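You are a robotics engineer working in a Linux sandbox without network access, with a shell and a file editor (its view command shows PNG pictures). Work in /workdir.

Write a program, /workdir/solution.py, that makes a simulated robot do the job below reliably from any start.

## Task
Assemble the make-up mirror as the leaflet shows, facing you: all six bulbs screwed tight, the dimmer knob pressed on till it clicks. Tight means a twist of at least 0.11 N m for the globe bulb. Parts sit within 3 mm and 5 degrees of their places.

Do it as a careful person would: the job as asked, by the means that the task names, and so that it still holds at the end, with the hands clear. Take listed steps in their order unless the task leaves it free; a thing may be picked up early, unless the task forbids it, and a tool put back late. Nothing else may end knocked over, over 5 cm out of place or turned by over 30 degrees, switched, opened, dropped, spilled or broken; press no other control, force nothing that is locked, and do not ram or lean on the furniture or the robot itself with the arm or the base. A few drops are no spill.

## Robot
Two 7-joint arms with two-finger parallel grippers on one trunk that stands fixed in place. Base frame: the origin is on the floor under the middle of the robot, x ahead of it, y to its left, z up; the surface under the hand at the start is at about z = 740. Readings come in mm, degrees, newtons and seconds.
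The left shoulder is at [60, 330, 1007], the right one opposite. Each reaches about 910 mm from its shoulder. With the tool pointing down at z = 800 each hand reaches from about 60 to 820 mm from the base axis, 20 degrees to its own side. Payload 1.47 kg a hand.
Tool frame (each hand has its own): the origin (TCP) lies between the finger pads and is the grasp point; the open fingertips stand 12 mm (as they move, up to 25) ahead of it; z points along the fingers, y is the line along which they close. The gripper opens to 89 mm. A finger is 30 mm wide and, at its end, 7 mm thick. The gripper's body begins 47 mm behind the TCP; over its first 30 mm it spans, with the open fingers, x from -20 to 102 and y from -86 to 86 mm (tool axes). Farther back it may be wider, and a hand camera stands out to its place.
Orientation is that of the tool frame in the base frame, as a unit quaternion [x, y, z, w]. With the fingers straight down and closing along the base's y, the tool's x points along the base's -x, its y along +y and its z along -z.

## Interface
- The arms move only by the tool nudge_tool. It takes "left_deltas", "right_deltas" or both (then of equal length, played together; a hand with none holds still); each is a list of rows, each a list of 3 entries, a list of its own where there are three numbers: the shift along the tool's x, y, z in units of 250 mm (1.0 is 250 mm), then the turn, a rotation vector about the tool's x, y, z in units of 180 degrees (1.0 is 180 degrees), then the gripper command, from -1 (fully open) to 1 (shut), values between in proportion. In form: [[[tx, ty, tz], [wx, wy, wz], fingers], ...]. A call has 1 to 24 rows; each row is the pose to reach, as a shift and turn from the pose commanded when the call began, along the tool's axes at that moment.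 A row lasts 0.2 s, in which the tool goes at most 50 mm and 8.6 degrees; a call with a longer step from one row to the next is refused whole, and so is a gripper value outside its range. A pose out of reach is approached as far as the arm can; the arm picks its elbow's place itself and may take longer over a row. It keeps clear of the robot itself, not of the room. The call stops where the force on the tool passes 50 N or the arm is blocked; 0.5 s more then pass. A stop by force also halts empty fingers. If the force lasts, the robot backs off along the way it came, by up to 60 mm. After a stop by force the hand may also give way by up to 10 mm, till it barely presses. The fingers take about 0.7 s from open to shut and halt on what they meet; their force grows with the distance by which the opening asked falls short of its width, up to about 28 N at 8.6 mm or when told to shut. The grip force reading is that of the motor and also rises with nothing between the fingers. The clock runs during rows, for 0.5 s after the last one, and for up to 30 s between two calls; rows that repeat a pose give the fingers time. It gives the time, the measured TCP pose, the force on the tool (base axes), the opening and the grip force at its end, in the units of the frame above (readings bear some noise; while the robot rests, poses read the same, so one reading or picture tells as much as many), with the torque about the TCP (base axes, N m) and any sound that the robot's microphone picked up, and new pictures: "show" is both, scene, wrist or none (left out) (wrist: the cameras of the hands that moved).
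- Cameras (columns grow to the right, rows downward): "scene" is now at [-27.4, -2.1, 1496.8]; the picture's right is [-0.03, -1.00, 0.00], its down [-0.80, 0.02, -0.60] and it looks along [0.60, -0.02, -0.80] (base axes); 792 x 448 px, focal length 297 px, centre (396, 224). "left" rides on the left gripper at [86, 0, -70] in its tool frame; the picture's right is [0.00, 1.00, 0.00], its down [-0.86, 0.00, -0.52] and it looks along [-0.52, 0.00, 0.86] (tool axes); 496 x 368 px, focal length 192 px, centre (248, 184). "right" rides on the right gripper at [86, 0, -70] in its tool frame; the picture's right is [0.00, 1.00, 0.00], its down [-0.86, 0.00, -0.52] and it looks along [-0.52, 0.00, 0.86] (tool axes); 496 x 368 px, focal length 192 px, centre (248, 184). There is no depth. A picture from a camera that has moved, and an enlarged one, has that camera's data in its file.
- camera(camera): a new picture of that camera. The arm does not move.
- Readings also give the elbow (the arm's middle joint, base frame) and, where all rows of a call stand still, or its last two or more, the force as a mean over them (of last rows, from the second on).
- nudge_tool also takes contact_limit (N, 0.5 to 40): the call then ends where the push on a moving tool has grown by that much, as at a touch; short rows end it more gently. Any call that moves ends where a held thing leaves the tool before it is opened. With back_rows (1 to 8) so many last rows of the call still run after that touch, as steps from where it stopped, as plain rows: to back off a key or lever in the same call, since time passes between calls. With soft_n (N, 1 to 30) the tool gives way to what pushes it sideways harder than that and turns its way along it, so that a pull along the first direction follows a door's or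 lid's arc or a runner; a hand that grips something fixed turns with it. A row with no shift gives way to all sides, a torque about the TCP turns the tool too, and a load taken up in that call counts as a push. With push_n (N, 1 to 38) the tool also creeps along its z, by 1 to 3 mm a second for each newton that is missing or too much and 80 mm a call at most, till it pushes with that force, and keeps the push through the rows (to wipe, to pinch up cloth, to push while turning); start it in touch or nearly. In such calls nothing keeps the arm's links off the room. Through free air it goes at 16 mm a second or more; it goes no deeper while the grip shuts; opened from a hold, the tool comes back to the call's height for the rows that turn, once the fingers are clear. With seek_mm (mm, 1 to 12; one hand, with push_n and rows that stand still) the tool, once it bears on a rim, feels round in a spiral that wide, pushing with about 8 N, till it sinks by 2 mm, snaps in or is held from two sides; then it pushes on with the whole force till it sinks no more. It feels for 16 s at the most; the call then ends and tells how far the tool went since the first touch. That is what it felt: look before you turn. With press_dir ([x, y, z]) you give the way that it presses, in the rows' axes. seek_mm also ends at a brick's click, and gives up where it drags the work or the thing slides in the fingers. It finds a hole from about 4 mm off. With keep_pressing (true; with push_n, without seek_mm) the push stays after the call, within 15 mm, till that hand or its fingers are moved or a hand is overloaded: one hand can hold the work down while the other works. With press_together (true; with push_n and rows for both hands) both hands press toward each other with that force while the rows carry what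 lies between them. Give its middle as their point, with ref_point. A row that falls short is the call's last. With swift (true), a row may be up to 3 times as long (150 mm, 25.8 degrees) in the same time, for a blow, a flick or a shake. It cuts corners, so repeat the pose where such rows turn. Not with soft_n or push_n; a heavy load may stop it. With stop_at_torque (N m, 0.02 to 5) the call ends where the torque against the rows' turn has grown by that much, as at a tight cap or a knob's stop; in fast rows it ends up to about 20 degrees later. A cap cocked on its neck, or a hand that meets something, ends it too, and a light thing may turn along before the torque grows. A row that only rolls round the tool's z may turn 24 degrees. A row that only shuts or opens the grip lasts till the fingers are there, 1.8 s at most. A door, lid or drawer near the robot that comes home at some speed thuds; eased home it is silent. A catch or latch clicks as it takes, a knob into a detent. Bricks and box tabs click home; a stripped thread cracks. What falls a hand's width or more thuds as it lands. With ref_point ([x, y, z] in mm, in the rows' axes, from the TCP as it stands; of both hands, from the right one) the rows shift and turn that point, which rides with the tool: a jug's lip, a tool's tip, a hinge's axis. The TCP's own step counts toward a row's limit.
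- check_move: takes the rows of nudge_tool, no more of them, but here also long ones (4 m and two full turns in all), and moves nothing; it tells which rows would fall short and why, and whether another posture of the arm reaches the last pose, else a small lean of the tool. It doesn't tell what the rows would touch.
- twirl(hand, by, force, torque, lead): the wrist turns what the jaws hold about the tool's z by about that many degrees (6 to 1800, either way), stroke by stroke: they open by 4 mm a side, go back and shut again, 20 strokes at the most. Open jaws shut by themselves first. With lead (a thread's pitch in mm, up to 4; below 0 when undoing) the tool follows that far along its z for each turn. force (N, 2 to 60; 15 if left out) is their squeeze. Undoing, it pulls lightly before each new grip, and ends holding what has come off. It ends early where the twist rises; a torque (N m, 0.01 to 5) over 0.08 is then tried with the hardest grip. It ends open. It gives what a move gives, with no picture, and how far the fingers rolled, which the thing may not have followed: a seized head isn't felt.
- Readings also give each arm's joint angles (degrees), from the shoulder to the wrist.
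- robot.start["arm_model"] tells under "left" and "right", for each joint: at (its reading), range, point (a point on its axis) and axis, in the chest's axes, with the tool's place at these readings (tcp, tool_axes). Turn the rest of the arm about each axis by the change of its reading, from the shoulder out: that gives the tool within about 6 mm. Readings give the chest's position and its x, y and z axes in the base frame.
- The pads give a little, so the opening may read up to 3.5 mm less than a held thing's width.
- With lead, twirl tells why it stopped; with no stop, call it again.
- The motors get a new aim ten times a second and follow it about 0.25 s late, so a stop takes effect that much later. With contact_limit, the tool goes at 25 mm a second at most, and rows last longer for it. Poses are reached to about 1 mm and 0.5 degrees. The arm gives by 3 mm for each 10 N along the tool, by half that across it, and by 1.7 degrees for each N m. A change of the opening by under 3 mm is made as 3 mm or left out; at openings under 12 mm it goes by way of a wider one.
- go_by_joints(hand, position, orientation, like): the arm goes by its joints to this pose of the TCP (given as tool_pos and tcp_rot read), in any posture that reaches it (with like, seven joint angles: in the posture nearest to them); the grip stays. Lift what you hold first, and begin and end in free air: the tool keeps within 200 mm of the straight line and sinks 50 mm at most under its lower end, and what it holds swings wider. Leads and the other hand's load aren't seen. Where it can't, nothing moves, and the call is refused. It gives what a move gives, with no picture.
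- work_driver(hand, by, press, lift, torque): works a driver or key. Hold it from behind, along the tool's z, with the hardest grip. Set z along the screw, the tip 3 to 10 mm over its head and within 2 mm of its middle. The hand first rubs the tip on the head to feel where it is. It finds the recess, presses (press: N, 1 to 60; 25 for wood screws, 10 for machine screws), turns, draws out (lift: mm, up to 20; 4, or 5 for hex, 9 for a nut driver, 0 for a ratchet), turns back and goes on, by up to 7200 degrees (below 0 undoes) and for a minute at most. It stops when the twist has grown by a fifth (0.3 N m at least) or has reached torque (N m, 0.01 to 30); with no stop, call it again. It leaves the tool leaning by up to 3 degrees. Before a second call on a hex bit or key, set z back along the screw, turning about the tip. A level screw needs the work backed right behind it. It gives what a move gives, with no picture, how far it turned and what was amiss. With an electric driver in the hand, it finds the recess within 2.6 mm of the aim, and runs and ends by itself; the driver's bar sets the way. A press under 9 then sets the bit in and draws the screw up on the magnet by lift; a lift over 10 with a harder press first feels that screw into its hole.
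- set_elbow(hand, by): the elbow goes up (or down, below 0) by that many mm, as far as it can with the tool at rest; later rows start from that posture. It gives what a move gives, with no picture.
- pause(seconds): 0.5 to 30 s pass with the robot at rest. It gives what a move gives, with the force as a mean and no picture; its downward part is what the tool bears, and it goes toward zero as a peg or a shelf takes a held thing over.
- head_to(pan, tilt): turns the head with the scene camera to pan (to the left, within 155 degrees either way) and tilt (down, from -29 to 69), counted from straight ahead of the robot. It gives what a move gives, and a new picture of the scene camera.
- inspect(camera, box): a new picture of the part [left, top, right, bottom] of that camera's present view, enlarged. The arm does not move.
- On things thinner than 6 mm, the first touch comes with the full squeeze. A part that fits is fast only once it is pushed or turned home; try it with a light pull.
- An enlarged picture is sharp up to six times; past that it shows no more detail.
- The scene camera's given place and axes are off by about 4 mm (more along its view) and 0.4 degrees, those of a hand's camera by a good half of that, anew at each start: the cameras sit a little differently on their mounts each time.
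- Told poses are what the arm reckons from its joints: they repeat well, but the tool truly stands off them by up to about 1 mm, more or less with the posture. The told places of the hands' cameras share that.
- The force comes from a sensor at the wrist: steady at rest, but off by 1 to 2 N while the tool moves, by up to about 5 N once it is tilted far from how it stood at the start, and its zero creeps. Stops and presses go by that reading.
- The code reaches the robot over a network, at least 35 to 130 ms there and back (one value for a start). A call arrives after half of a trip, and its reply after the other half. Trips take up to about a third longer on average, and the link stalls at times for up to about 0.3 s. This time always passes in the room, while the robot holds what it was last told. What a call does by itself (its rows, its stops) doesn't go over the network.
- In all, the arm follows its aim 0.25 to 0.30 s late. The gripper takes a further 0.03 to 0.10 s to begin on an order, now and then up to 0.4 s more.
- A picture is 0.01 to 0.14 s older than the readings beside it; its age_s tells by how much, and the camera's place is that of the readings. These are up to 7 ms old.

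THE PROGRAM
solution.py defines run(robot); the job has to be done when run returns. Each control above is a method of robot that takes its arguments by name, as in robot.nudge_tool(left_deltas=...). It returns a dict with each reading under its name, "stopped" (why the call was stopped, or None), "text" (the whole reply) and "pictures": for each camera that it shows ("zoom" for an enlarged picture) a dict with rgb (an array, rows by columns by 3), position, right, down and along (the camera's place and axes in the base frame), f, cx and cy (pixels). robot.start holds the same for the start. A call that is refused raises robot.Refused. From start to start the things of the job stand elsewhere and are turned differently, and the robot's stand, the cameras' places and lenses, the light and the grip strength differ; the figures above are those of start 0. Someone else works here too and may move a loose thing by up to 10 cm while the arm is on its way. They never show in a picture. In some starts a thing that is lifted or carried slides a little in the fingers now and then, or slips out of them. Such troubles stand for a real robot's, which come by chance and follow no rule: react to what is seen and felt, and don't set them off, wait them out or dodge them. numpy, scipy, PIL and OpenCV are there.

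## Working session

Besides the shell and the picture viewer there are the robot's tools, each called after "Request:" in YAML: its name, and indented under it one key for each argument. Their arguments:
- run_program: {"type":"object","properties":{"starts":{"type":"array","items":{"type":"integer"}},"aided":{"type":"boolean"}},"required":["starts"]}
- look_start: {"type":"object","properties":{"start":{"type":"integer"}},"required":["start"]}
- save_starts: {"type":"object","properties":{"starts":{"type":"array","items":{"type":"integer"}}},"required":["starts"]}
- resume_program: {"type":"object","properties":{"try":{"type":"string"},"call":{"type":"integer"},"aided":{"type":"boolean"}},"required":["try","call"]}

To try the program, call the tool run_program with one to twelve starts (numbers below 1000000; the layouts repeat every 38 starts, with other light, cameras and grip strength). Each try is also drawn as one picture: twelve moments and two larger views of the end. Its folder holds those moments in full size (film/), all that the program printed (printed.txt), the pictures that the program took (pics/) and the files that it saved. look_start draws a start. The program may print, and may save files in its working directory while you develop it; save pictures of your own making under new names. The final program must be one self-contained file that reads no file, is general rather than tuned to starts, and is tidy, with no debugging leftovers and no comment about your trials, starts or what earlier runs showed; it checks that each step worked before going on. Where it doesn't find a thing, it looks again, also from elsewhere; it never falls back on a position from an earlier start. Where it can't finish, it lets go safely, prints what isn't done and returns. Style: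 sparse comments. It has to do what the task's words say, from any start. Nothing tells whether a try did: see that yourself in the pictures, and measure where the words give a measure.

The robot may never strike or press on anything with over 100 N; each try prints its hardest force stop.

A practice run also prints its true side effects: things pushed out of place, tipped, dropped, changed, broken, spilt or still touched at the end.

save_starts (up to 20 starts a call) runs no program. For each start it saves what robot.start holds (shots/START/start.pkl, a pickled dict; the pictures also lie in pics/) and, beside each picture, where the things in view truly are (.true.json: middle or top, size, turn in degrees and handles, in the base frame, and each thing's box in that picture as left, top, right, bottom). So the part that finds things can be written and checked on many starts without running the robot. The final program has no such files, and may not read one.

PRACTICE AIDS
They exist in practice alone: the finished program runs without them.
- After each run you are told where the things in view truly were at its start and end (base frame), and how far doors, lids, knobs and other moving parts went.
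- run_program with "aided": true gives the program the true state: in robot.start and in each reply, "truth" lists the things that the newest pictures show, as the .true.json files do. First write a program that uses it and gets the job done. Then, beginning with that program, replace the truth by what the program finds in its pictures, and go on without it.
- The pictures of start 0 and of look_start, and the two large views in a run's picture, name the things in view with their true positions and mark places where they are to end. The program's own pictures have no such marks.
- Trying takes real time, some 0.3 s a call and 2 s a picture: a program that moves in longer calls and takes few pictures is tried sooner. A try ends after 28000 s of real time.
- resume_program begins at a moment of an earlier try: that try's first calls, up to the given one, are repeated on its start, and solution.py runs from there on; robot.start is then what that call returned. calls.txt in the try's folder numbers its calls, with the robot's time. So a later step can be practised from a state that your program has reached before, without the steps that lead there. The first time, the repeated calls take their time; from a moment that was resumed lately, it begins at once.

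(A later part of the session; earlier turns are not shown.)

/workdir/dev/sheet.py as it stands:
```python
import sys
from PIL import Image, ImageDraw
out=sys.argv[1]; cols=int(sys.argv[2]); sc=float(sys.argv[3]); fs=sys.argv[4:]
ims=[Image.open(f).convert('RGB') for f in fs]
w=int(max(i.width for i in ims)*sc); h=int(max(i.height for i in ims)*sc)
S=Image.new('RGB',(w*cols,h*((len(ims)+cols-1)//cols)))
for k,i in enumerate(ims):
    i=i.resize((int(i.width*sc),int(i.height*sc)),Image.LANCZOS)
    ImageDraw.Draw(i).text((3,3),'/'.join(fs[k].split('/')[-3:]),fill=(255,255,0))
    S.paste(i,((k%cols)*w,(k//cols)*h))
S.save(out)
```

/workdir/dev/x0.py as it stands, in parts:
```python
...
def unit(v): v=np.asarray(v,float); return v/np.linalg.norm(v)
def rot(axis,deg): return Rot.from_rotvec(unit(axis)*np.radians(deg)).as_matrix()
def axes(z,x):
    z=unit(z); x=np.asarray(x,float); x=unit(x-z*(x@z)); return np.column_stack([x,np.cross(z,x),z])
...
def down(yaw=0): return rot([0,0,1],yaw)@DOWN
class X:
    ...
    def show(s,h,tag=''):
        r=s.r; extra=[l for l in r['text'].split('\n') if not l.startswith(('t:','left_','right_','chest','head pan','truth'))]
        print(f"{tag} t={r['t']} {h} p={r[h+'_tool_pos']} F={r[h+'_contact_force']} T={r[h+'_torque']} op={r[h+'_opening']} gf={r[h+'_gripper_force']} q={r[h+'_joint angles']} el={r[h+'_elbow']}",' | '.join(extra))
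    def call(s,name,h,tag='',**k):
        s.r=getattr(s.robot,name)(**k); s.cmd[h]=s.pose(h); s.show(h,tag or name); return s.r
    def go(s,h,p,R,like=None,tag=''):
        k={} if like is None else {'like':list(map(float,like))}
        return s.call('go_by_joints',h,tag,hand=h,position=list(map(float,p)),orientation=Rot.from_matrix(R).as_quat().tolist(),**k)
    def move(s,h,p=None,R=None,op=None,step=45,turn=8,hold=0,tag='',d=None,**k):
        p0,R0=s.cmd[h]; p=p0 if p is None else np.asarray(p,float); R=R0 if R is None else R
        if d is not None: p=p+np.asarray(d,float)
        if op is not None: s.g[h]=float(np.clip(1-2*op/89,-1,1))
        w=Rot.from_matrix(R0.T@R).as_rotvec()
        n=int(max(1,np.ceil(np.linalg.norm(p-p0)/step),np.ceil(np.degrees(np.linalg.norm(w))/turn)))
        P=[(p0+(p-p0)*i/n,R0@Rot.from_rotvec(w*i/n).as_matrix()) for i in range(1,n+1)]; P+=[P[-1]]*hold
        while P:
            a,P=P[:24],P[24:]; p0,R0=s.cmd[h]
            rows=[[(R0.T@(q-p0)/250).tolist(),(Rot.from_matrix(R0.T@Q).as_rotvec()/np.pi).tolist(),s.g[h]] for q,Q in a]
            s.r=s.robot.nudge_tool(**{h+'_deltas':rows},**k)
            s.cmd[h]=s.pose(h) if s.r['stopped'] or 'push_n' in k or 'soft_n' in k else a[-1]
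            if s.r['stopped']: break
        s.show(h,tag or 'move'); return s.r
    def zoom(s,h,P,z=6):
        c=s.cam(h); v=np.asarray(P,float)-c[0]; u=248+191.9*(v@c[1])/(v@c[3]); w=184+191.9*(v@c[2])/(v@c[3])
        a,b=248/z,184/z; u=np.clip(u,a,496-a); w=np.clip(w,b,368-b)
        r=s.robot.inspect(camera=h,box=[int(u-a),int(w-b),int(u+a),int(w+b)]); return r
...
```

```bash
cd /workdir
cat > dev/x1.py <<'E'
class Kin:
    def __init__(s,m,chest):
        s.at=np.radians(m['at']); s.lim=np.radians(m['range'])
        s.P=np.array(m['point'])+chest; s.A=np.array([unit(a) for a in m['axis']])
        s.tcp=np.array(m['tcp'])+chest; s.R=Rot.from_matrix(np.array(m['tool_axes']).T).as_matrix()
        s.K=np.array([np.cross(np.eye(3),a) for a in s.A]); s.KK=s.K@s.K
    def fk(s,q):
        q=np.atleast_2d(q); n=len(q); R=np.tile(np.eye(3),(n,1,1)); t=np.zeros((n,3)); P=np.empty((n,7,3)); A=np.empty((n,7,3))
        d=q-s.at
        for i in range(7):
            P[:,i]=R@s.P[i]+t; A[:,i]=R@s.A[i]
            R=R@(np.eye(3)+np.sin(d[:,i])[:,None,None]*s.K[i]+(1-np.cos(d[:,i]))[:,None,None]*s.KK[i])
            t=P[:,i]-R@s.P[i]
        return R@s.tcp+t,R@s.R,P,A
    def step(s,q,p,R,damp=1e-5):
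        p0,R0,P,A=s.fk(q)
        J=np.concatenate([np.cross(A,p0[:,None]-P)/1000,A],2)
        e=np.c_[(p-p0)/1000,Rot.from_matrix(R@R0.transpose(0,2,1)).as_rotvec()]
        dq=(J@np.linalg.solve(J.transpose(0,2,1)@J+damp*np.eye(6),e[...,None]))[...,0]
        dq/=np.maximum(1,np.abs(dq).max(1,keepdims=True)/.5)
        return q+dq,np.linalg.norm(e*[1,1,1,.1,.1,.1],axis=1)*1000
    def solve(s,p,R,n=300):
        q=np.random.default_rng(0).uniform(s.lim[:,0],s.lim[:,1],(n,7))
        for i in range(45): q,e=s.step(q,p,R,1e-3 if i<25 else 1e-6)
        q=(q+np.pi)%(2*np.pi)-np.pi
        return q[(e<.1)&(s.margin(q)>0)]
    def margin(s,q): return np.degrees(np.minimum(q-s.lim[:,0],s.lim[:,1]-q).min(-1))
    def track(s,q,poses):
        Q=[];E=np.zeros(len(q))
        for p,R in poses:
            for i in range(3): q,e=s.step(q,p,R)
            Q.append(q);E=np.maximum(E,e)
        return np.stack(Q,1),E
def dense(poses,step=25,turn=6):
    out=[poses[0]]
    for (p0,R0),(p,R) in zip(poses,poses[1:]):
        p0=np.asarray(p0,float);p=np.asarray(p,float);w=Rot.from_matrix(R0.T@R).as_rotvec()
        n=int(max(1,np.ceil(np.linalg.norm(p-p0)/step),np.ceil(np.degrees(np.linalg.norm(w))/turn)))
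        out+=[(p0+(p-p0)*i/n,R0@Rot.from_rotvec(w*i/n).as_matrix()) for i in range(1,n+1)]
    return out
def best(k,h,poses,q0=None,wall=-450,top=1,v=False):
    D=dense(poses);q=k.solve(*D[0]);Q,E=k.track(q,D);n,m,_=Q.shape
    p,R,P,A=k.fk(Q.reshape(-1,7));P=P.reshape(n,m,7,3)
    mg=k.margin(Q).min(1);sg=1 if h=='left' else -1
    out=(sg*P[:,:,2:5,1]).max((1,2));low=P[:,:,2:5,2].min((1,2));ez=P[:,:,3,2].min(1)
    jump=np.degrees(np.abs(np.diff(Q,axis=1)).max((1,2))) if m>1 else np.zeros(n)
    c=np.maximum(0,25-mg)*3+np.maximum(0,out-abs(wall)+40)+np.maximum(0,900-low)+(1300-ez)*.1+jump*2+(E>1)*1e4+(mg<2)*1e3+np.maximum(0,200-(sg*P[:,:,2:4,1]).min((1,2)))
    if q0 is not None: c+=np.degrees(np.abs(Q[:,0]-q0).max(1))*.15
    o=np.argsort(c)
    if v:
        for i in o[:top]: print(f'c={c[i]:.0f} mg={mg[i]:.0f} out={out[i]:.0f} low={low[i]:.0f} jump={jump[i]:.0f} E={E[i]:.1f}',np.degrees(Q[i,0]).round(),np.degrees(Q[i,-1]).round(),P[i,0,3].round())
    return Q[o[0],0]
def goto(x,h,poses,wall=-450):
    k=x.kin[h];q0=np.radians(x.r[h+'_joint angles']);q=best(k,h,poses,q0,wall,v=True)
    Q=q0+(q-q0)*np.linspace(0,1,20)[:,None];p,R,P,A=k.fk(Q);print('   transit tcp z',p[:,2].min().round(),'y',p[:,1].min().round(),p[:,1].max().round(),'elbow y',P[:,2:5,1].min().round(),P[:,2:5,1].max().round())
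    x.go(h,*poses[0],like=np.degrees(q))
def setup(robot):
    x=X(robot);x.kin={h:Kin(robot.start['arm_model'][h],np.array(robot.start['chest position'])) for h in('left','right')};return x
E
sed -i "s/if s.r\['stopped'\] or 'push_n' in k/if s.r['stopped'] or 'out of reach' in s.r['text'] or 'push_n' in k/; s/if s.r\['stopped'\]: break/if s.r['stopped'] or 'out of reach' in s.r['text']: break/; s/l.startswith(('t:','left_','right_','chest','head pan','truth'))/l.startswith(('t:','left_','right_','chest','head pan','truth','left joints','right joints'))/" dev/x0.py
cat > dev/t.py <<'E'
exec(open('dev/x0.py').read());exec(open('dev/x1.py').read())
s=pickle.load(open('shots/0/start.pkl','rb'))
K={h:Kin(s['arm_model'][h],np.array(s['chest position'])) for h in('left','right')}
t=time.time()
for fx,fy in[(600,100),(640,16),(750,-120),(600,-130)]:
  for h,dy in(('right',-75),('left',75),('right',75),('left',-75)):
    for z in(847,1037):
        R=axes([1,0,0],[0,0,1]);p=np.array([fx,fy+dy,z],float)
        print(fx,fy,h,dy,z,end=' ');best(K[h],h,[(p-[60,0,0],R),(p,R),(p,R@rot([0,0,1],-60)),(p,R@rot([0,0,1],60))],v=True)
print(time.time()-t)
E
python3 dev/t.py
```

```text
600 100 right -75 847 c=280 mg=5 out=103 low=871 jump=4 E=0.0 [125. 109. -80. 128. -24.  -6. 135.] [113. 113. -80. 120.   6.  -9. 168.] [-55. -76. 903.]
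600 100 right -75 1037 c=101 mg=17 out=207 low=971 jump=6 E=0.0 [ 52.  35.   9. 113.  61. -78. -31.] [ 40.  41.  17. 103.  54. -76.  24.] [ 183. -161. 1218.]
600 100 left 75 847 c=295 mg=7 out=136 low=870 jump=5 E=0.0 [ 114.   77.  -67.  142. -132.   36. -134.] [ 109.  101.  -72.  128. -144.   23. -168.] [ -14.   45. 1052.]
600 100 left 75 1037 c=34 mg=19 out=267 low=961 jump=6 E=0.0 [ 52.  16. -18. 151.  36. -76.  -4.] [ 58.  24. -31. 142.  31. -69. -58.] [ 151.  238. 1275.]
600 100 right 75 847 c=305 mg=8 out=69 low=861 jump=5 E=0.0 [115. 100. -80.  99. -16.  16. 119.] [105. 110. -87.  90.   9.  14. 161.] [-15. -49. 945.]
600 100 right 75 1037 c=66 mg=14 out=300 low=1051 jump=5 E=0.0 [  10.   58.   74.  103. -146.  102.  111.] [   6.   72.   81.   96. -161.   99.  160.] [ 303. -236. 1150.]
600 100 left -75 847 c=309 mg=5 out=99 low=867 jump=5 E=0.0 [ 123.  110.  -84.  118. -114.   -7. -136.] [ 110.  113.  -86.  103. -141.   -7. -165.] [-44.  72. 901.]
600 100 left -75 1037 c=72 mg=11 out=267 low=970 jump=6 E=0.0 [ 32.  32.  27. 124.  53. -84. -30.] [ 39.  34.  12. 115.  51. -74. -88.] [ 213.  209. 1232.]
640 16 right -75 847 c=312 mg=12 out=178 low=771 jump=5 E=0.0 [ 51.  61.  -6. 115.  48. -83.   0.] [ 35.  64.   6. 103.  38. -83.  48.] [ 241. -115. 1105.]
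640 16 right -75 1037 c=49 mg=16 out=280 low=968 jump=5 E=0.0 [ 28.  30.  22. 125.  47. -79. -27.] [ 16.  39.  32. 113.  40. -78.  24.] [ 219. -223. 1235.]
640 16 left 75 847 c=301 mg=9 out=62 low=865 jump=5 E=0.0 [ 113.   92.  -75.  124. -127.   17. -134.] [ 104.  109.  -82.  108. -145.    6. -164.] [ -8.  41. 983.]
640 16 left 75 1037 c=37 mg=19 out=274 low=964 jump=6 E=0.0 [ 34.  26.  11. 131.  45. -76. -20.] [ 42.  31.  -4. 121.  42. -67. -76.] [ 199.  225. 1248.]
640 16 right 75 847 c=303 mg=21 out=105 low=778 jump=6 E=0.0 [ 60.  73.  -2.  78.  64. -74. -25.] [ 51.  80.   6.  61.  56. -71.  25.] [ 208.  -74. 1040.]
640 16 right 75 1037 c=74 mg=11 out=381 low=1050 jump=5 E=0.0 [  -8.   55.   79.  116. -148.   97.  113.] [ -10.   73.   85.  107. -164.   95.  160.] [ 310. -315. 1167.]
640 16 left -75 847 c=293 mg=6 out=77 low=871 jump=4 E=0.0 [115. 107. -83. 117. -26.  -3. 135.] [102. 104. -88. 103. -53.  -1.  98.] [-12.  57. 913.]
640 16 left -75 1037 c=76 mg=9 out=403 low=1058 jump=5 E=0.0 [ -13.   46.   77.  121. -143.   92.  119.] [  -5.   39.   62.  110. -139.   78.   64.] [ 285.  331. 1202.]
750 -120 right -75 847 c=216 mg=8 out=390 low=772 jump=5 E=0.0 [ -0.  66.  25. 109.   9. -87. -23.] [-12.  79.  43.  95.  -1. -78.  18.] [ 347. -310. 1082.]
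750 -120 right -75 1037 c=20 mg=30 out=293 low=961 jump=5 E=0.0 [ 28.  30.  -8. 125.  23. -65.  -6.] [ 12.  37.   9. 110.  22. -61.  43.] [ 232. -247. 1235.]
750 -120 left 75 847 c=295 mg=3 out=72 low=872 jump=5 E=0.0 [ -86. -111.   89.   99.  -26.   -6.  137.] [-100. -104.   87.   80.  -53.   -0.   97.] [ 95.  53. 902.]
750 -120 left 75 1037 c=69 mg=12 out=388 low=1054 jump=5 E=0.0 [ -11.   51.   68.  104. -149.   77.  116.] [   1.   48.   51.   89. -144.   65.   60.] [ 304.  327. 1177.]
750 -120 right 75 847 c=202 mg=8 out=334 low=802 jump=6 E=0.0 [ -1.  97.  68.  85.  -6. -87. -68.] [  2. 109.  87.  69. -20. -73. -21.] [ 349. -285.  954.]
750 -120 right 75 1037 c=38 mg=23 out=292 low=975 jump=6 E=0.0 [ 17.  46.  31. 100.  39. -72. -41.] [  9.  59.  46.  82.  30. -70.   4.] [ 282. -234. 1180.]
750 -120 left -75 847 c=234 mg=5 out=213 low=873 jump=19 E=0.9 [  24.   84.   55.   63. -162.   80.  117.] [  37.   94.   50.   26. -156.   60.   54.] [ 313.  172. 1009.]
750 -120 left -75 1037 c=106 mg=17 out=241 low=1047 jump=9 E=0.1 [  20.   63.   58.   70. -147.   77.  107.] [  29.   69.   48.   47. -142.   63.   44.] [ 303.  195. 1113.]
600 -130 right -75 847 c=286 mg=13 out=162 low=862 jump=4 E=0.0 [ 112.   79.  -66.  145. -135.   39. -128.] [  91.   59.  -60.  138. -142.   54.  -85.] [  -7.  -42. 1044.]
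600 -130 right -75 1037 c=37 mg=18 out=276 low=961 jump=6 E=0.0 [ 48.  14. -20. 155.  30. -77.  -2.] [ 35.  20. -11. 144.  26. -73.  56.] [ 152. -252. 1279.]
600 -130 left 75 847 c=290 mg=5 out=94 low=873 jump=4 E=0.0 [123. 105. -81. 123. -28.  -1. 136.] [110. 104. -86. 110. -55.  -1.  99.] [-51.  67. 921.]
600 -130 left 75 1037 c=74 mg=12 out=415 low=1054 jump=5 E=0.0 [ -16.   50.   84.  127. -143.  100.  117.] [ -10.   39.   70.  118. -139.   85.   64.] [ 293.  343. 1191.]
600 -130 right 75 847 c=309 mg=6 out=89 low=863 jump=5 E=0.0 [ 123.  102.  -79.  124. -118.    3. -136.] [ 106.   79.  -71.  119. -118.   25.  -94.] [-51. -63. 938.]
600 -130 right 75 1037 c=55 mg=13 out=267 low=967 jump=6 E=0.0 [ 35.  27.  19. 130.  52. -82. -24.] [ 23.  34.  27. 120.  45. -80.  29.] [ 195. -215. 1246.]
600 -130 left -75 847 c=176 mg=3 out=241 low=875 jump=5 E=0.0 [  24.   77.   58.   91. -156.  104.  122.] [  29.   71.   46.   80. -147.   91.   67.] [ 309.  172. 1047.]
600 -130 left -75 1037 c=67 mg=15 out=269 low=1051 jump=6 E=0.0 [  17.   59.   70.   96. -145.  101.  110.] [  21.   54.   57.   86. -139.   88.   53.] [ 295.  208. 1143.]
16.600295543670654
```

```bash
cd /workdir; cat > dev/rect.py <<'E'
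import json,sys,numpy as np,cv2
from PIL import Image
def load(f):
    p={k:np.array(v) if isinstance(v,list) else v for k,v in json.load(open(f.replace('.png','.json'))).items()}
    p['rgb']=np.array(Image.open(f).convert('RGB'));return p
def rect(p,c,yaw,w,h,mm,grid=10,ex=None,ey=None):
    a=np.radians(yaw)
    if ex is None: ex=np.array([np.cos(a),np.sin(a),0]);ey=np.array([-np.sin(a),np.cos(a),0])
    U,V=np.meshgrid(np.arange(-w,w,mm),np.arange(h,-h,-mm))
    P=np.array(c)+U[...,None]*ex+V[...,None]*ey-p['position']
    d=P@p['along'];u=p['cx']+p['f']*(P@p['right'])/d;v=p['cy']+p['f']*(P@p['down'])/d
    im=cv2.remap(p['rgb'],(u-.5).astype('f4'),(v-.5).astype('f4'),cv2.INTER_CUBIC)
    for x in np.arange(-(w//grid)*grid,w,grid):
        k=int(round((x+w)/mm));im[::5,k]=(0,255,255);cv2.putText(im,str(int(x)),(k-8,10),0,.3,(255,0,0))
    for y in np.arange(-(h//grid)*grid+grid,h,grid):
        k=int(round((h-y)/mm));im[k,::5]=(0,255,255);cv2.putText(im,str(int(y)),(0,k),0,.3,(255,0,0))
    return im
E
python3 - <<'E'
import sys;sys.path.insert(0,'dev')
from rect import *
P='runs/003_start0/pics/'
Image.fromarray(rect(load(P+'010_zoom.png'),[672,16,762],-113,115,70,.3)).save('v/1.png')
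Image.fromarray(rect(load(P+'010_zoom.png'),[672,16,794],-113,115,70,.3)).save('v/2.png')
Image.fromarray(rect(load(P+'011_zoom.png'),[435,36,806],-92,165,110,.43)).save('v/3.png')
Image.fromarray(rect(load(P+'011_zoom.png'),[435,36,792],-92,165,110,.43)).save('v/4.png')
E
python3 dev/sheet.py v/a.png 2 1 v/{1,2,3,4}.png
```

```text
(no output)
```

View /workdir/v/a.png

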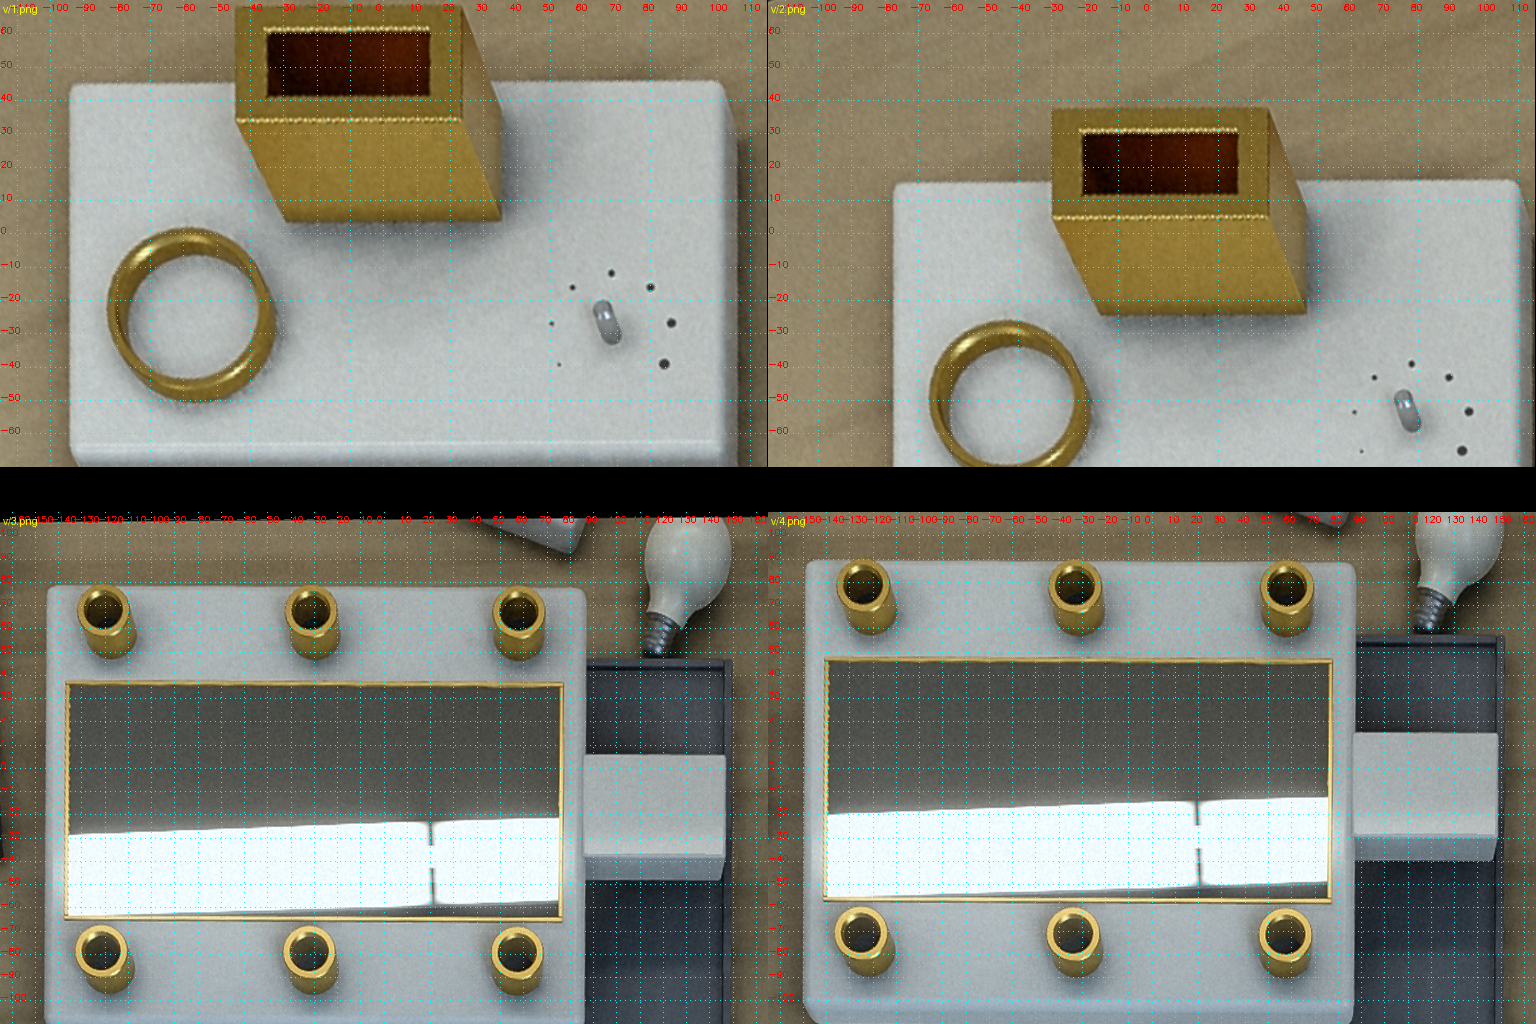

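```bash
cd /workdir; cat >> dev/x1.py <<'E'
def view(x,h,P,dist,yaw,tilt=0,z=(3,)):
    R=down(yaw)@rot([0,1,0],tilt); p=np.asarray(P,float)-R@(np.array([86.5,0,-70.3])+dist*np.array([-.517,0,.856]))
    assert p[2]>835,p
    goto(x,h,[(p,R)])
    for k in z: x.zoom(h,P,k)
def szoom(x,P,z):
    c=x.robot.start['pictures']['scene'];v=np.asarray(P,float)-c['position'];u=396+c['f']*(v@c['right'])/(v@c['along']);w=224+c['f']*(v@c['down'])/(v@c['along'])
    a,b=396/z,224/z;u=np.clip(u,a,792-a);w=np.clip(w,b,448-b);x.robot.inspect(camera='scene',box=[int(u-a),int(w-b),int(u+a),int(w+b)])
E
cat dev/x0.py dev/x1.py > solution.py; cat >> solution.py <<'E'
def run(robot):
    x=setup(robot)
    goto(x,'left',[([420,380,1000],down(150))])
    ray=unit(np.array([480,-60,1000])-[-27,0,1497]);n=np.cross([0,1,0],ray)
    goto(x,'right',[([480,80,1000],axes([0,1,0],n*np.sign(n[2])))]); szoom(x,[480,-80,1000],2.5)
    x.move('right',R=axes([0,1,0],-ray),step=20); szoom(x,[480,-80,1000],2.5); szoom(x,[480,30,1000],5)
    x.move('right',op=48,hold=5); szoom(x,[480,30,1000],5)
    x.move('right',op=18,hold=5); szoom(x,[480,30,1000],5)
    x.move('right',op=0,hold=5); szoom(x,[480,30,1000],5)
    x.move('right',op=89,hold=5)
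    for yaw in(180,110,-110):
        view(x,'right',[672,16,770],260,yaw,z=(1.7,))
    for yaw in(180,100,-100):
        view(x,'right',[435,36,790],300,yaw,tilt=15,z=(1.5,))
    for yaw in(180,90):
        view(x,'right',[565,-215,760],200,yaw,z=(5,))
        view(x,'right',[386,-377,758],200,yaw,z=(4,))
    # weigh foot
    a=np.radians(-113);c=np.array([672,16,0])+28*np.array([-np.sin(a),np.cos(a),0])
    R=down(-23-90)
    goto(x,'right',[(c+[0,0,860],R),(c+[0,0,790],R)]);x.move('right',op=60,hold=3)
    x.move('right',c+[0,0,790],step=20,contact_limit=8);x.call('pause','right',seconds=.5);x.move('right',op=0,hold=5);x.move('right',d=[0,0,15],step=5,hold=3);x.call('pause','right',seconds=.5)
    print([t for t in robot.camera(camera='scene')['truth'] if 'foot' in t['name']])
    x.move('right',d=[0,0,-15],step=5,hold=1);x.move('right',op=70,hold=4);x.move('right',d=[0,0,120])
    a=np.radians(-2);c=np.array([435,36,0])-74*np.array([np.cos(a),np.sin(a),0])+31*np.array([-np.sin(a),np.cos(a),0])
    R=down(-2-90)
    goto(x,'right',[(c+[0,0,900],R),(c+[0,0,815],R)]);x.move('right',op=45,hold=3)
    x.move('right',c+[0,0,835],step=20);x.move('right',c+[0,0,800],step=3,contact_limit=3);x.move('right',d=[0,0,4],hold=2);x.move('right',op=0,hold=5);x.move('right',d=[0,0,15],step=5,hold=3);x.call('pause','right',seconds=.5)
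    print([t for t in robot.camera(camera='scene')['truth'] if 'mirror frame' in t['name']])
    x.move('right',d=[0,0,25],step=5,hold=3);x.call('pause','right',seconds=.5)
    print([t for t in robot.camera(camera='scene')['truth'] if 'mirror frame' in t['name']])
    szoom(x,[435,36,800],3)
E
```

```text
(no output)
```

Request:
run_program:
  starts: [0]
  aided: true

```text
start 0: the program crashed; ended at 22 s after 13 calls; force stops 0; side effects: none; picture: runs/005_start0/film.png
truly, at the start (base frame, mm): mirror foot middle [672.0, 16.0, 767.0], turned -113.0 degrees; mirror frame middle [435.0, 36.0, 789.0], turned -2.0 degrees; ring dish middle [582.0, 330.0, 761.0], turned -88.0 degrees; dimmer knob middle [565.0, -215.0, 757.0], turned -179.0 degrees; globe bulb middle [352.0, 247.0, 756.0], turned 23.0 degrees; globe bulb middle [514.0, 334.0, 764.0], turned -65.0 degrees; globe bulb middle [576.0, 245.0, 766.0], turned 118.0 degrees; globe bulb middle [625.0, -181.0, 764.0], turned 157.0 degrees; globe bulb middle [554.0, -101.0, 756.0], turned 68.0 degrees; globe bulb middle [386.0, -377.0, 756.0], turned 124.0 degrees; grey bulb board middle [554.0, 299.0, 750.0], turned -88.0 degrees; black bulb board middle [555.0, -235.0, 750.0], turned -90.0 degrees; frame rest middle [434.0, 32.0, 756.0], turned -92.0 degrees; bulb mirror leaflet middle [815.0, 420.0, 873.0], turned -92.0 degrees
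truly, at the end (base frame, mm): mirror foot middle [672.0, 16.0, 767.0], turned -113.0 degrees; mirror frame middle [435.0, 36.0, 789.0], turned -2.0 degrees; ring dish middle [582.0, 330.0, 761.0], turned -88.0 degrees; globe bulb middle [352.0, 247.0, 756.0], turned 23.0 degrees; globe bulb middle [514.0, 334.0, 764.0], turned -65.0 degrees; globe bulb middle [576.0, 245.0, 766.0], turned 118.0 degrees; globe bulb middle [625.0, -181.0, 764.0], turned 157.0 degrees; globe bulb middle [554.0, -101.0, 756.0], turned 68.0 degrees; globe bulb middle [386.0, -377.0, 756.0], turned 124.0 degrees; frame rest middle [434.0, 32.0, 756.0], turned -92.0 degrees; grey bulb board middle [554.0, 299.0, 750.0], turned -88.0 degrees; black bulb board middle [555.0, -235.0, 750.0], turned -90.0 degrees; bulb mirror leaflet middle [815.0, 420.0, 873.0], turned -92.0 degrees
c=17 mg=31 out=350 low=1247 jump=0 E=0.0 [ 130.   28. -144.  132.   17.   71.  -53.] [ 130.   28. -144.  132.   17.   71.  -53.] [  20.  236. 1286.]
   transit tcp z 908.0 y 301.0 380.0 elbow y 227.0 444.0
go_by_joints t=3.5 left p=[420.0, 379.7, 1000.0] F=[0.3, -0.2, -0.3] T=[0.02, 0.04, 0.0] op=88.8 gf=0.1 q=[124.7, 29.5, -140.1, 132.2, 19.4, 72.2, -55.1] el=[26.1, 221.0, 1281.8] 
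c=19 mg=57 out=332 low=1062 jump=0 E=0.0 [  -2.   18.   27.  124.  105.   69. -100.] [  -2.   18.   27.  124.  105.   69. -100.] [ 194. -310. 1272.]
   transit tcp z 974.0 y -129.0 82.0 elbow y -370.0 -144.0
go_by_joints t=6.7 right p=[480.0, 80.2, 1000.2] F=[0.1, -0.3, 0.0] T=[-0.03, 0.01, 0.03] op=88.8 gf=0.1 q=[-0.4, 17.3, 26.0, 124.3, 105.1, 68.9, -100.0] el=[191.8, -307.9, 1273.1] 
move t=11.7 right p=[479.9, 80.2, 1000.3] F=[0.3, -0.1, -0.2] T=[0.0, 0.01, 0.06] op=88.8 gf=0.0 q=[-45.7, 90.8, 89.2, 131.5, -1.5, 4.4, -135.2] el=[302.0, -503.0, 1001.8] 
move t=14.3 right p=[479.8, 80.2, 1000.3] F=[0.3, -0.1, -0.2] T=[0.0, 0.01, 0.06] op=47.9 gf=0.1 q=[-45.7, 90.8, 89.2, 131.5, -1.5, 4.4, -135.2] el=[302.0, -503.0, 1001.8] 
move t=16.7 right p=[479.8, 80.2, 1000.3] F=[0.2, -0.1, -0.2] T=[0.0, 0.01, 0.05] op=17.9 gf=0.1 q=[-45.7, 90.8, 89.2, 131.5, -1.5, 4.4, -135.2] el=[302.0, -503.0, 1001.8] 
move t=18.9 right p=[479.8, 80.2, 1000.3] F=[0.4, -0.1, -0.1] T=[-0.01, 0.01, 0.07] op=0.0 gf=21.3 q=[-45.7, 90.8, 89.2, 131.5, -1.5, 4.4, -135.2] el=[302.0, -503.0, 1001.8] 
move t=21.5 right p=[479.8, 80.2, 1000.3] F=[0.3, 0.0, -0.2] T=[0.0, 0.01, 0.06] op=88.8 gf=0.0 q=[-45.7, 90.8, 89.2, 131.5, -1.5, 4.4, -135.2] el=[302.0, -503.0, 1001.8] 
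Traceback (most recent call last):
  File "solution.py", line 126, in run
    view(x,'right',[672,16,770],260,yaw,z=(1.7,))
    ~~~~^^^^^^^^^^^^^^^^^^^^^^^^^^^^^^^^^^^^^^^^^
  File "solution.py", line 110, in view
    goto(x,h,[(p,R)])
    ~~~~^^^^^^^^^^^^^
  File "solution.py", line 102, in goto
    k=x.kin[h];q0=np.radians(x.r[h+'_joint angles']);q=best(k,h,poses,q0,wall,v=True)
                                                       ~~~~^^^^^^^^^^^^^^^^^^^^^^^^^^
  File "solution.py", line 100, in best
    return Q[o[0],0]
             ~^^^
IndexError: index 0 is out of bounds for axis 0 with size 0
```

```bash
cd /workdir; d=$(ls -d runs/* | tail -1); cut -c1-330 $d/printed.txt | head -90; ls $d/pics/*.png | xargs -n1 basename | tr '\n' ' '
```

```text
c=17 mg=31 out=350 low=1247 jump=0 E=0.0 [ 130.   28. -144.  132.   17.   71.  -53.] [ 130.   28. -144.  132.   17.   71.  -53.] [  20.  236. 1286.]
   transit tcp z 908.0 y 301.0 380.0 elbow y 227.0 444.0
go_by_joints t=3.5 left p=[420.0, 379.7, 1000.0] F=[0.3, -0.2, -0.3] T=[0.02, 0.04, 0.0] op=88.8 gf=0.1 q=[124.7, 29.5, -140.1, 132.2, 19.4, 72.2, -55.1] el=[26.1, 221.0, 1281.8] 
c=19 mg=57 out=332 low=1062 jump=0 E=0.0 [  -2.   18.   27.  124.  105.   69. -100.] [  -2.   18.   27.  124.  105.   69. -100.] [ 194. -310. 1272.]
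   transit tcp z 974.0 y -129.0 82.0 elbow y -370.0 -144.0
go_by_joints t=6.7 right p=[480.0, 80.2, 1000.2] F=[0.1, -0.3, 0.0] T=[-0.03, 0.01, 0.03] op=88.8 gf=0.1 q=[-0.4, 17.3, 26.0, 124.3, 105.1, 68.9, -100.0] el=[191.8, -307.9, 1273.1] 
move t=11.7 right p=[479.9, 80.2, 1000.3] F=[0.3, -0.1, -0.2] T=[0.0, 0.01, 0.06] op=88.8 gf=0.0 q=[-45.7, 90.8, 89.2, 131.5, -1.5, 4.4, -135.2] el=[302.0, -503.0, 1001.8] 
move t=14.3 right p=[479.8, 80.2, 1000.3] F=[0.3, -0.1, -0.2] T=[0.0, 0.01, 0.06] op=47.9 gf=0.1 q=[-45.7, 90.8, 89.2, 131.5, -1.5, 4.4, -135.2] el=[302.0, -503.0, 1001.8] 
move t=16.7 right p=[479.8, 80.2, 1000.3] F=[0.2, -0.1, -0.2] T=[0.0, 0.01, 0.05] op=17.9 gf=0.1 q=[-45.7, 90.8, 89.2, 131.5, -1.5, 4.4, -135.2] el=[302.0, -503.0, 1001.8] 
move t=18.9 right p=[479.8, 80.2, 1000.3] F=[0.4, -0.1, -0.1] T=[-0.01, 0.01, 0.07] op=0.0 gf=21.3 q=[-45.7, 90.8, 89.2, 131.5, -1.5, 4.4, -135.2] el=[302.0, -503.0, 1001.8] 
move t=21.5 right p=[479.8, 80.2, 1000.3] F=[0.3, 0.0, -0.2] T=[0.0, 0.01, 0.06] op=88.8 gf=0.0 q=[-45.7, 90.8, 89.2, 131.5, -1.5, 4.4, -135.2] el=[302.0, -503.0, 1001.8] 
Traceback (most recent call last):
  File "solution.py", line 126, in run
    view(x,'right',[672,16,770],260,yaw,z=(1.7,))
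    ~~~~^^^^^^^^^^^^^^^^^^^^^^^^^^^^^^^^^^^^^^^^^
  File "solution.py", line 110, in view
    goto(x,h,[(p,R)])
    ~~~~^^^^^^^^^^^^^
  File "solution.py", line 102, in goto
    k=x.kin[h];q0=np.radians(x.r[h+'_joint angles']);q=best(k,h,poses,q0,wall,v=True)
                                                       ~~~~^^^^^^^^^^^^^^^^^^^^^^^^^^
  File "solution.py", line 100, in best
    return Q[o[0],0]
             ~^^^
IndexError: index 0 is out of bounds for axis 0 with size 0
000_left.png 000_right.png 000_scene.png 004_zoom.png 007_zoom.png 008_zoom.png 010_zoom.png 012_zoom.png 015_zoom.png 
```

```bash
cd /workdir; python3 - <<'E'
import sys;sys.path.insert(0,'dev')
from rect import *
from x0 import *
P='runs/005_start0/pics/'
ray=unit(np.array([480,-60,1000])-[-27,0,1497]);n=np.cross([0,1,0],ray)
R=axes([0,1,0],n*np.sign(n[2]));c=np.array([480,80,1000.])
Image.fromarray(rect(load(P+'004_zoom.png'),c-R[:,2]*200,0,240,140,.6,20,ex=R[:,2],ey=R[:,0])).save('v/1.png')
R=axes([0,1,0],-ray)
Image.fromarray(rect(load(P+'007_zoom.png'),c-R[:,2]*200,0,240,140,.6,20,ex=R[:,2],ey=R[:,1])).save('v/2.png')
for i,f in enumerate(['008','010','012','015']):
    Image.fromarray(rect(load(P+f+'_zoom.png'),c-R[:,2]*50,0,100,100,.5,10,ex=R[:,2],ey=R[:,1])).save(f'v/{i+3}.png')
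E
python3 dev/sheet.py v/a.png 2 1 v/{1,2}.png; python3 dev/sheet.py v/b.png 4 1 v/{3,4,5,6}.png
```

```text
(no output)
```

View /workdir/v/a.png

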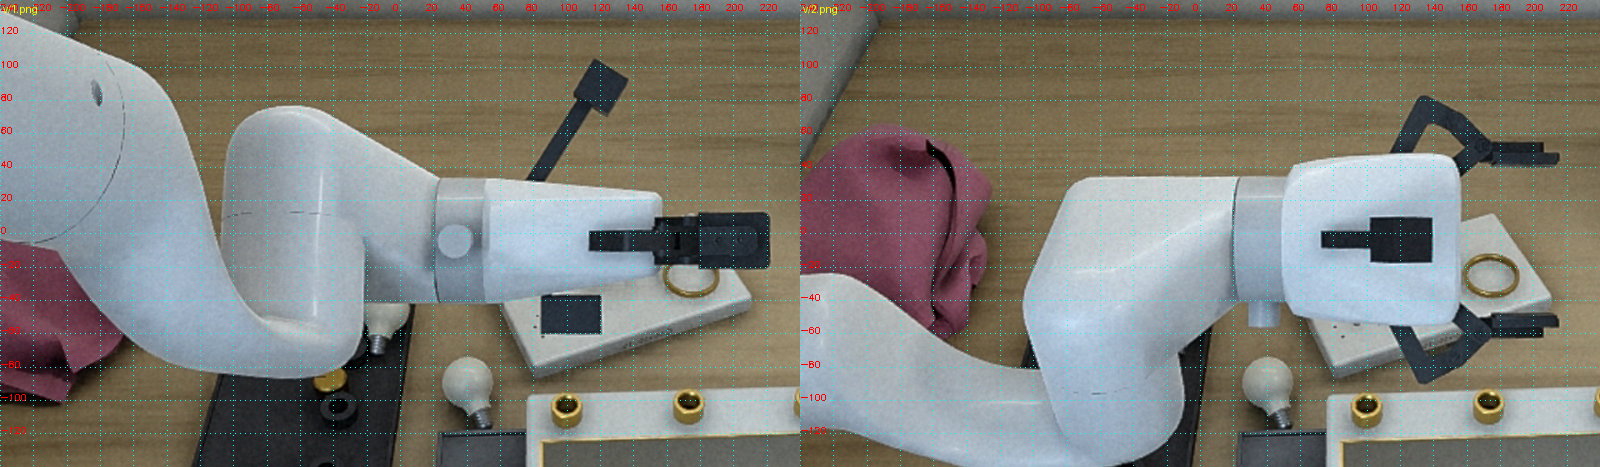

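View /workdir/v/b.png

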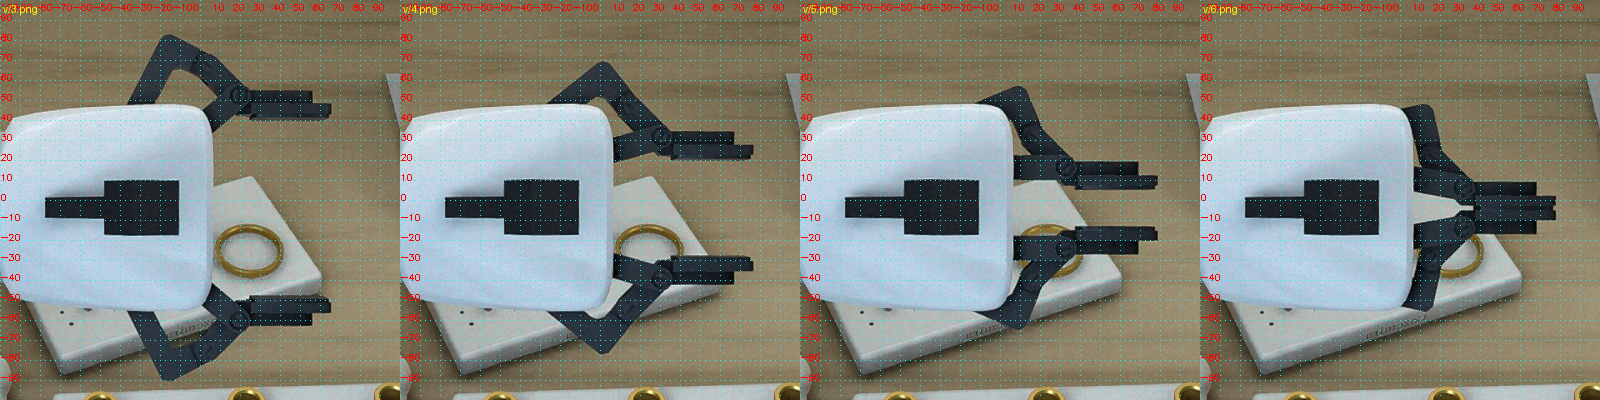

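```bash
cd /workdir
python3 - <<'E'
s=open('solution.py').read()
a=s.index("    ray=unit(np.array([480");b=s.index("    for yaw in(180,110,-110):")
s=s[:a]+s[b:]
s=s.replace("for yaw in(180,110,-110):\n        view(x,'right',[672,16,770],260,yaw,z=(1.7,))","for yaw in(0,80,-60):\n        view(x,'right',[672,16,770],260,yaw,z=(1.7,))")
open('solution.py','w').write(s)
E
```

```text
(no output)
```

Request:
run_program:
  starts: [0]
  aided: true

```text
start 0: the program crashed; ended at 37 s after 21 calls; force stops 0; side effects: none; picture: runs/006_start0/film.png
truly, at the start (base frame, mm): mirror foot middle [672.0, 16.0, 767.0], turned -113.0 degrees; mirror frame middle [435.0, 36.0, 789.0], turned -2.0 degrees; ring dish middle [582.0, 330.0, 761.0], turned -88.0 degrees; dimmer knob middle [565.0, -215.0, 757.0], turned -179.0 degrees; globe bulb middle [352.0, 247.0, 756.0], turned 23.0 degrees; globe bulb middle [514.0, 334.0, 764.0], turned -65.0 degrees; globe bulb middle [576.0, 245.0, 766.0], turned 118.0 degrees; globe bulb middle [625.0, -181.0, 764.0], turned 157.0 degrees; globe bulb middle [554.0, -101.0, 756.0], turned 68.0 degrees; globe bulb middle [386.0, -377.0, 756.0], turned 124.0 degrees; grey bulb board middle [554.0, 299.0, 750.0], turned -88.0 degrees; black bulb board middle [555.0, -235.0, 750.0], turned -90.0 degrees; frame rest middle [434.0, 32.0, 756.0], turned -92.0 degrees; bulb mirror leaflet middle [815.0, 420.0, 873.0], turned -92.0 degrees
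truly, at the end (base frame, mm): mirror foot middle [672.0, 16.0, 767.0], turned -113.0 degrees; mirror frame middle [435.0, 36.0, 789.0], turned -2.0 degrees; ring dish middle [582.0, 330.0, 761.0], turned -88.0 degrees; dimmer knob middle [565.0, -215.0, 757.0], turned -179.0 degrees; globe bulb middle [352.0, 247.0, 756.0], turned 23.0 degrees; globe bulb middle [514.0, 334.0, 764.0], turned -65.0 degrees; globe bulb middle [576.0, 245.0, 766.0], turned 118.0 degrees; globe bulb middle [625.0, -181.0, 764.0], turned 157.0 degrees; globe bulb middle [554.0, -101.0, 756.0], turned 68.0 degrees; globe bulb middle [386.0, -377.0, 756.0], turned 124.0 degrees; black bulb board middle [555.0, -235.0, 750.0], turned -90.0 degrees; grey bulb board middle [554.0, 299.0, 750.0], turned -88.0 degrees; pyjama shorts middle [706.0, -467.0, 774.0], its own corners (two of the hem, then the upper outer ends) [[716.0, -421.0, 741.0], [587.0, -430.0, 741.0], [588.0, -534.0, 745.0], [736.0, -560.0, 742.0]], the middle of its top edge [630.0, -487.0, 741.0], 18% lying open; frame rest middle [434.0, 32.0, 756.0], turned -92.0 degrees; bulb mirror leaflet middle [815.0, 420.0, 873.0], turned -92.0 degrees
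913.0 y 17.0 54.0 elbow y -376.0 31.0
go_by_joints t=27.6 right p=[437.9, 53.9, 988.3] F=[-0.2, -0.1, 0.0] T=[0.02, -0.02, 0.01] op=88.8 gf=0.1 q=[-31.4, 16.4, 79.5, 112.7, -10.0, 51.9, -28.9] el=[164.9, -334.0, 1285.0] 
c=11 mg=71 out=359 low=1108 jump=0 E=0.0 [-15.  22.  31. 110. -14.  52.  22.] [-15.  22.  31. 110. -14.  52.  22.] [ 213. -345. 1262.]
   transit tcp z 861.0 y -215.0 54.0 elbow y -373.0 -66.0
go_by_joints t=29.8 right p=[581.5, -215.0, 860.5] F=[0.0, 0.0, 0.0] T=[0.0, -0.01, 0.0] op=88.8 gf=0.1 q=[-13.8, 21.6, 28.7, 110.3, -12.9, 51.5, 21.5] el=[211.7, -342.0, 1263.1] 
c=6 mg=30 out=370 low=1106 jump=0 E=0.0 [  1. -14.  -9. 151.  -3.  43.  -5.] [  1. -14.  -9. 151.  -3.  43.  -5.] [  39. -339. 1304.]
   transit tcp z 859.0 y -377.0 -215.0 elbow y -370.0 -243.0
go_by_joints t=31.9 right p=[402.6, -377.3, 859.3] F=[0.0, -0.4, -0.1] T=[0.05, 0.0, 0.01] op=88.8 gf=0.1 q=[1.0, -14.2, -9.1, 151.1, -3.0, 42.9, -5.8] el=[37.8, -339.1, 1304.2] 
c=17 mg=66 out=240 low=1108 jump=0 E=0.0 [ 55.  22. -47. 115.  21.  51.  86.] [ 55.  22. -47. 115.  21.  51.  86.] [ 175. -235. 1264.]
   transit tcp z 849.0 y -377.0 -232.0 elbow y -371.0 -227.0
go_by_joints t=34.9 right p=[565.2, -231.9, 861.2] F=[0.1, 0.1, -0.1] T=[-0.01, 0.01, 0.0] op=88.8 gf=0.1 q=[52.9, 21.9, -45.3, 114.6, 19.8, 51.6, 87.1] el=[176.0, -238.0, 1264.9] 
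c=6 mg=28 out=391 low=1106 jump=0 E=0.0 [ 15. -19. -27. 153. -12.  44.  88.] [ 15. -19. -27. 153. -12.  44.  88.] [  18. -365. 1299.]
   transit tcp z 859.0 y -394.0 -232.0 elbow y -391.0 -228.0
go_by_joints t=36.9 right p=[385.9, -393.9, 858.7] F=[0.0, 0.1, 0.1] T=[-0.01, 0.0, 0.01] op=88.8 gf=0.0 q=[13.4, -18.6, -25.2, 153.7, -11.1, 43.6, 87.4] el=[18.3, -363.1, 1300.0] 
Traceback (most recent call last):
  File "solution.py", line 128, in run
    goto(x,'right',[(c+[0,0,860],R),(c+[0,0,790],R)]);x.move('right',op=60,hold=3)
    ~~~~^^^^^^^^^^^^^^^^^^^^^^^^^^^^^^^^^^^^^^^^^^^^^
  File "solution.py", line 102, in goto
    k=x.kin[h];q0=np.radians(x.r[h+'_joint angles']);q=best(k,h,poses,q0,wall,v=True)
                                                       ~~~~^^^^^^^^^^^^^^^^^^^^^^^^^^
  File "solution.py", line 100, in best
    return Q[o[0],0]
             ~^^^
IndexError: index 0 is out of bounds for axis 0 with size 0
```

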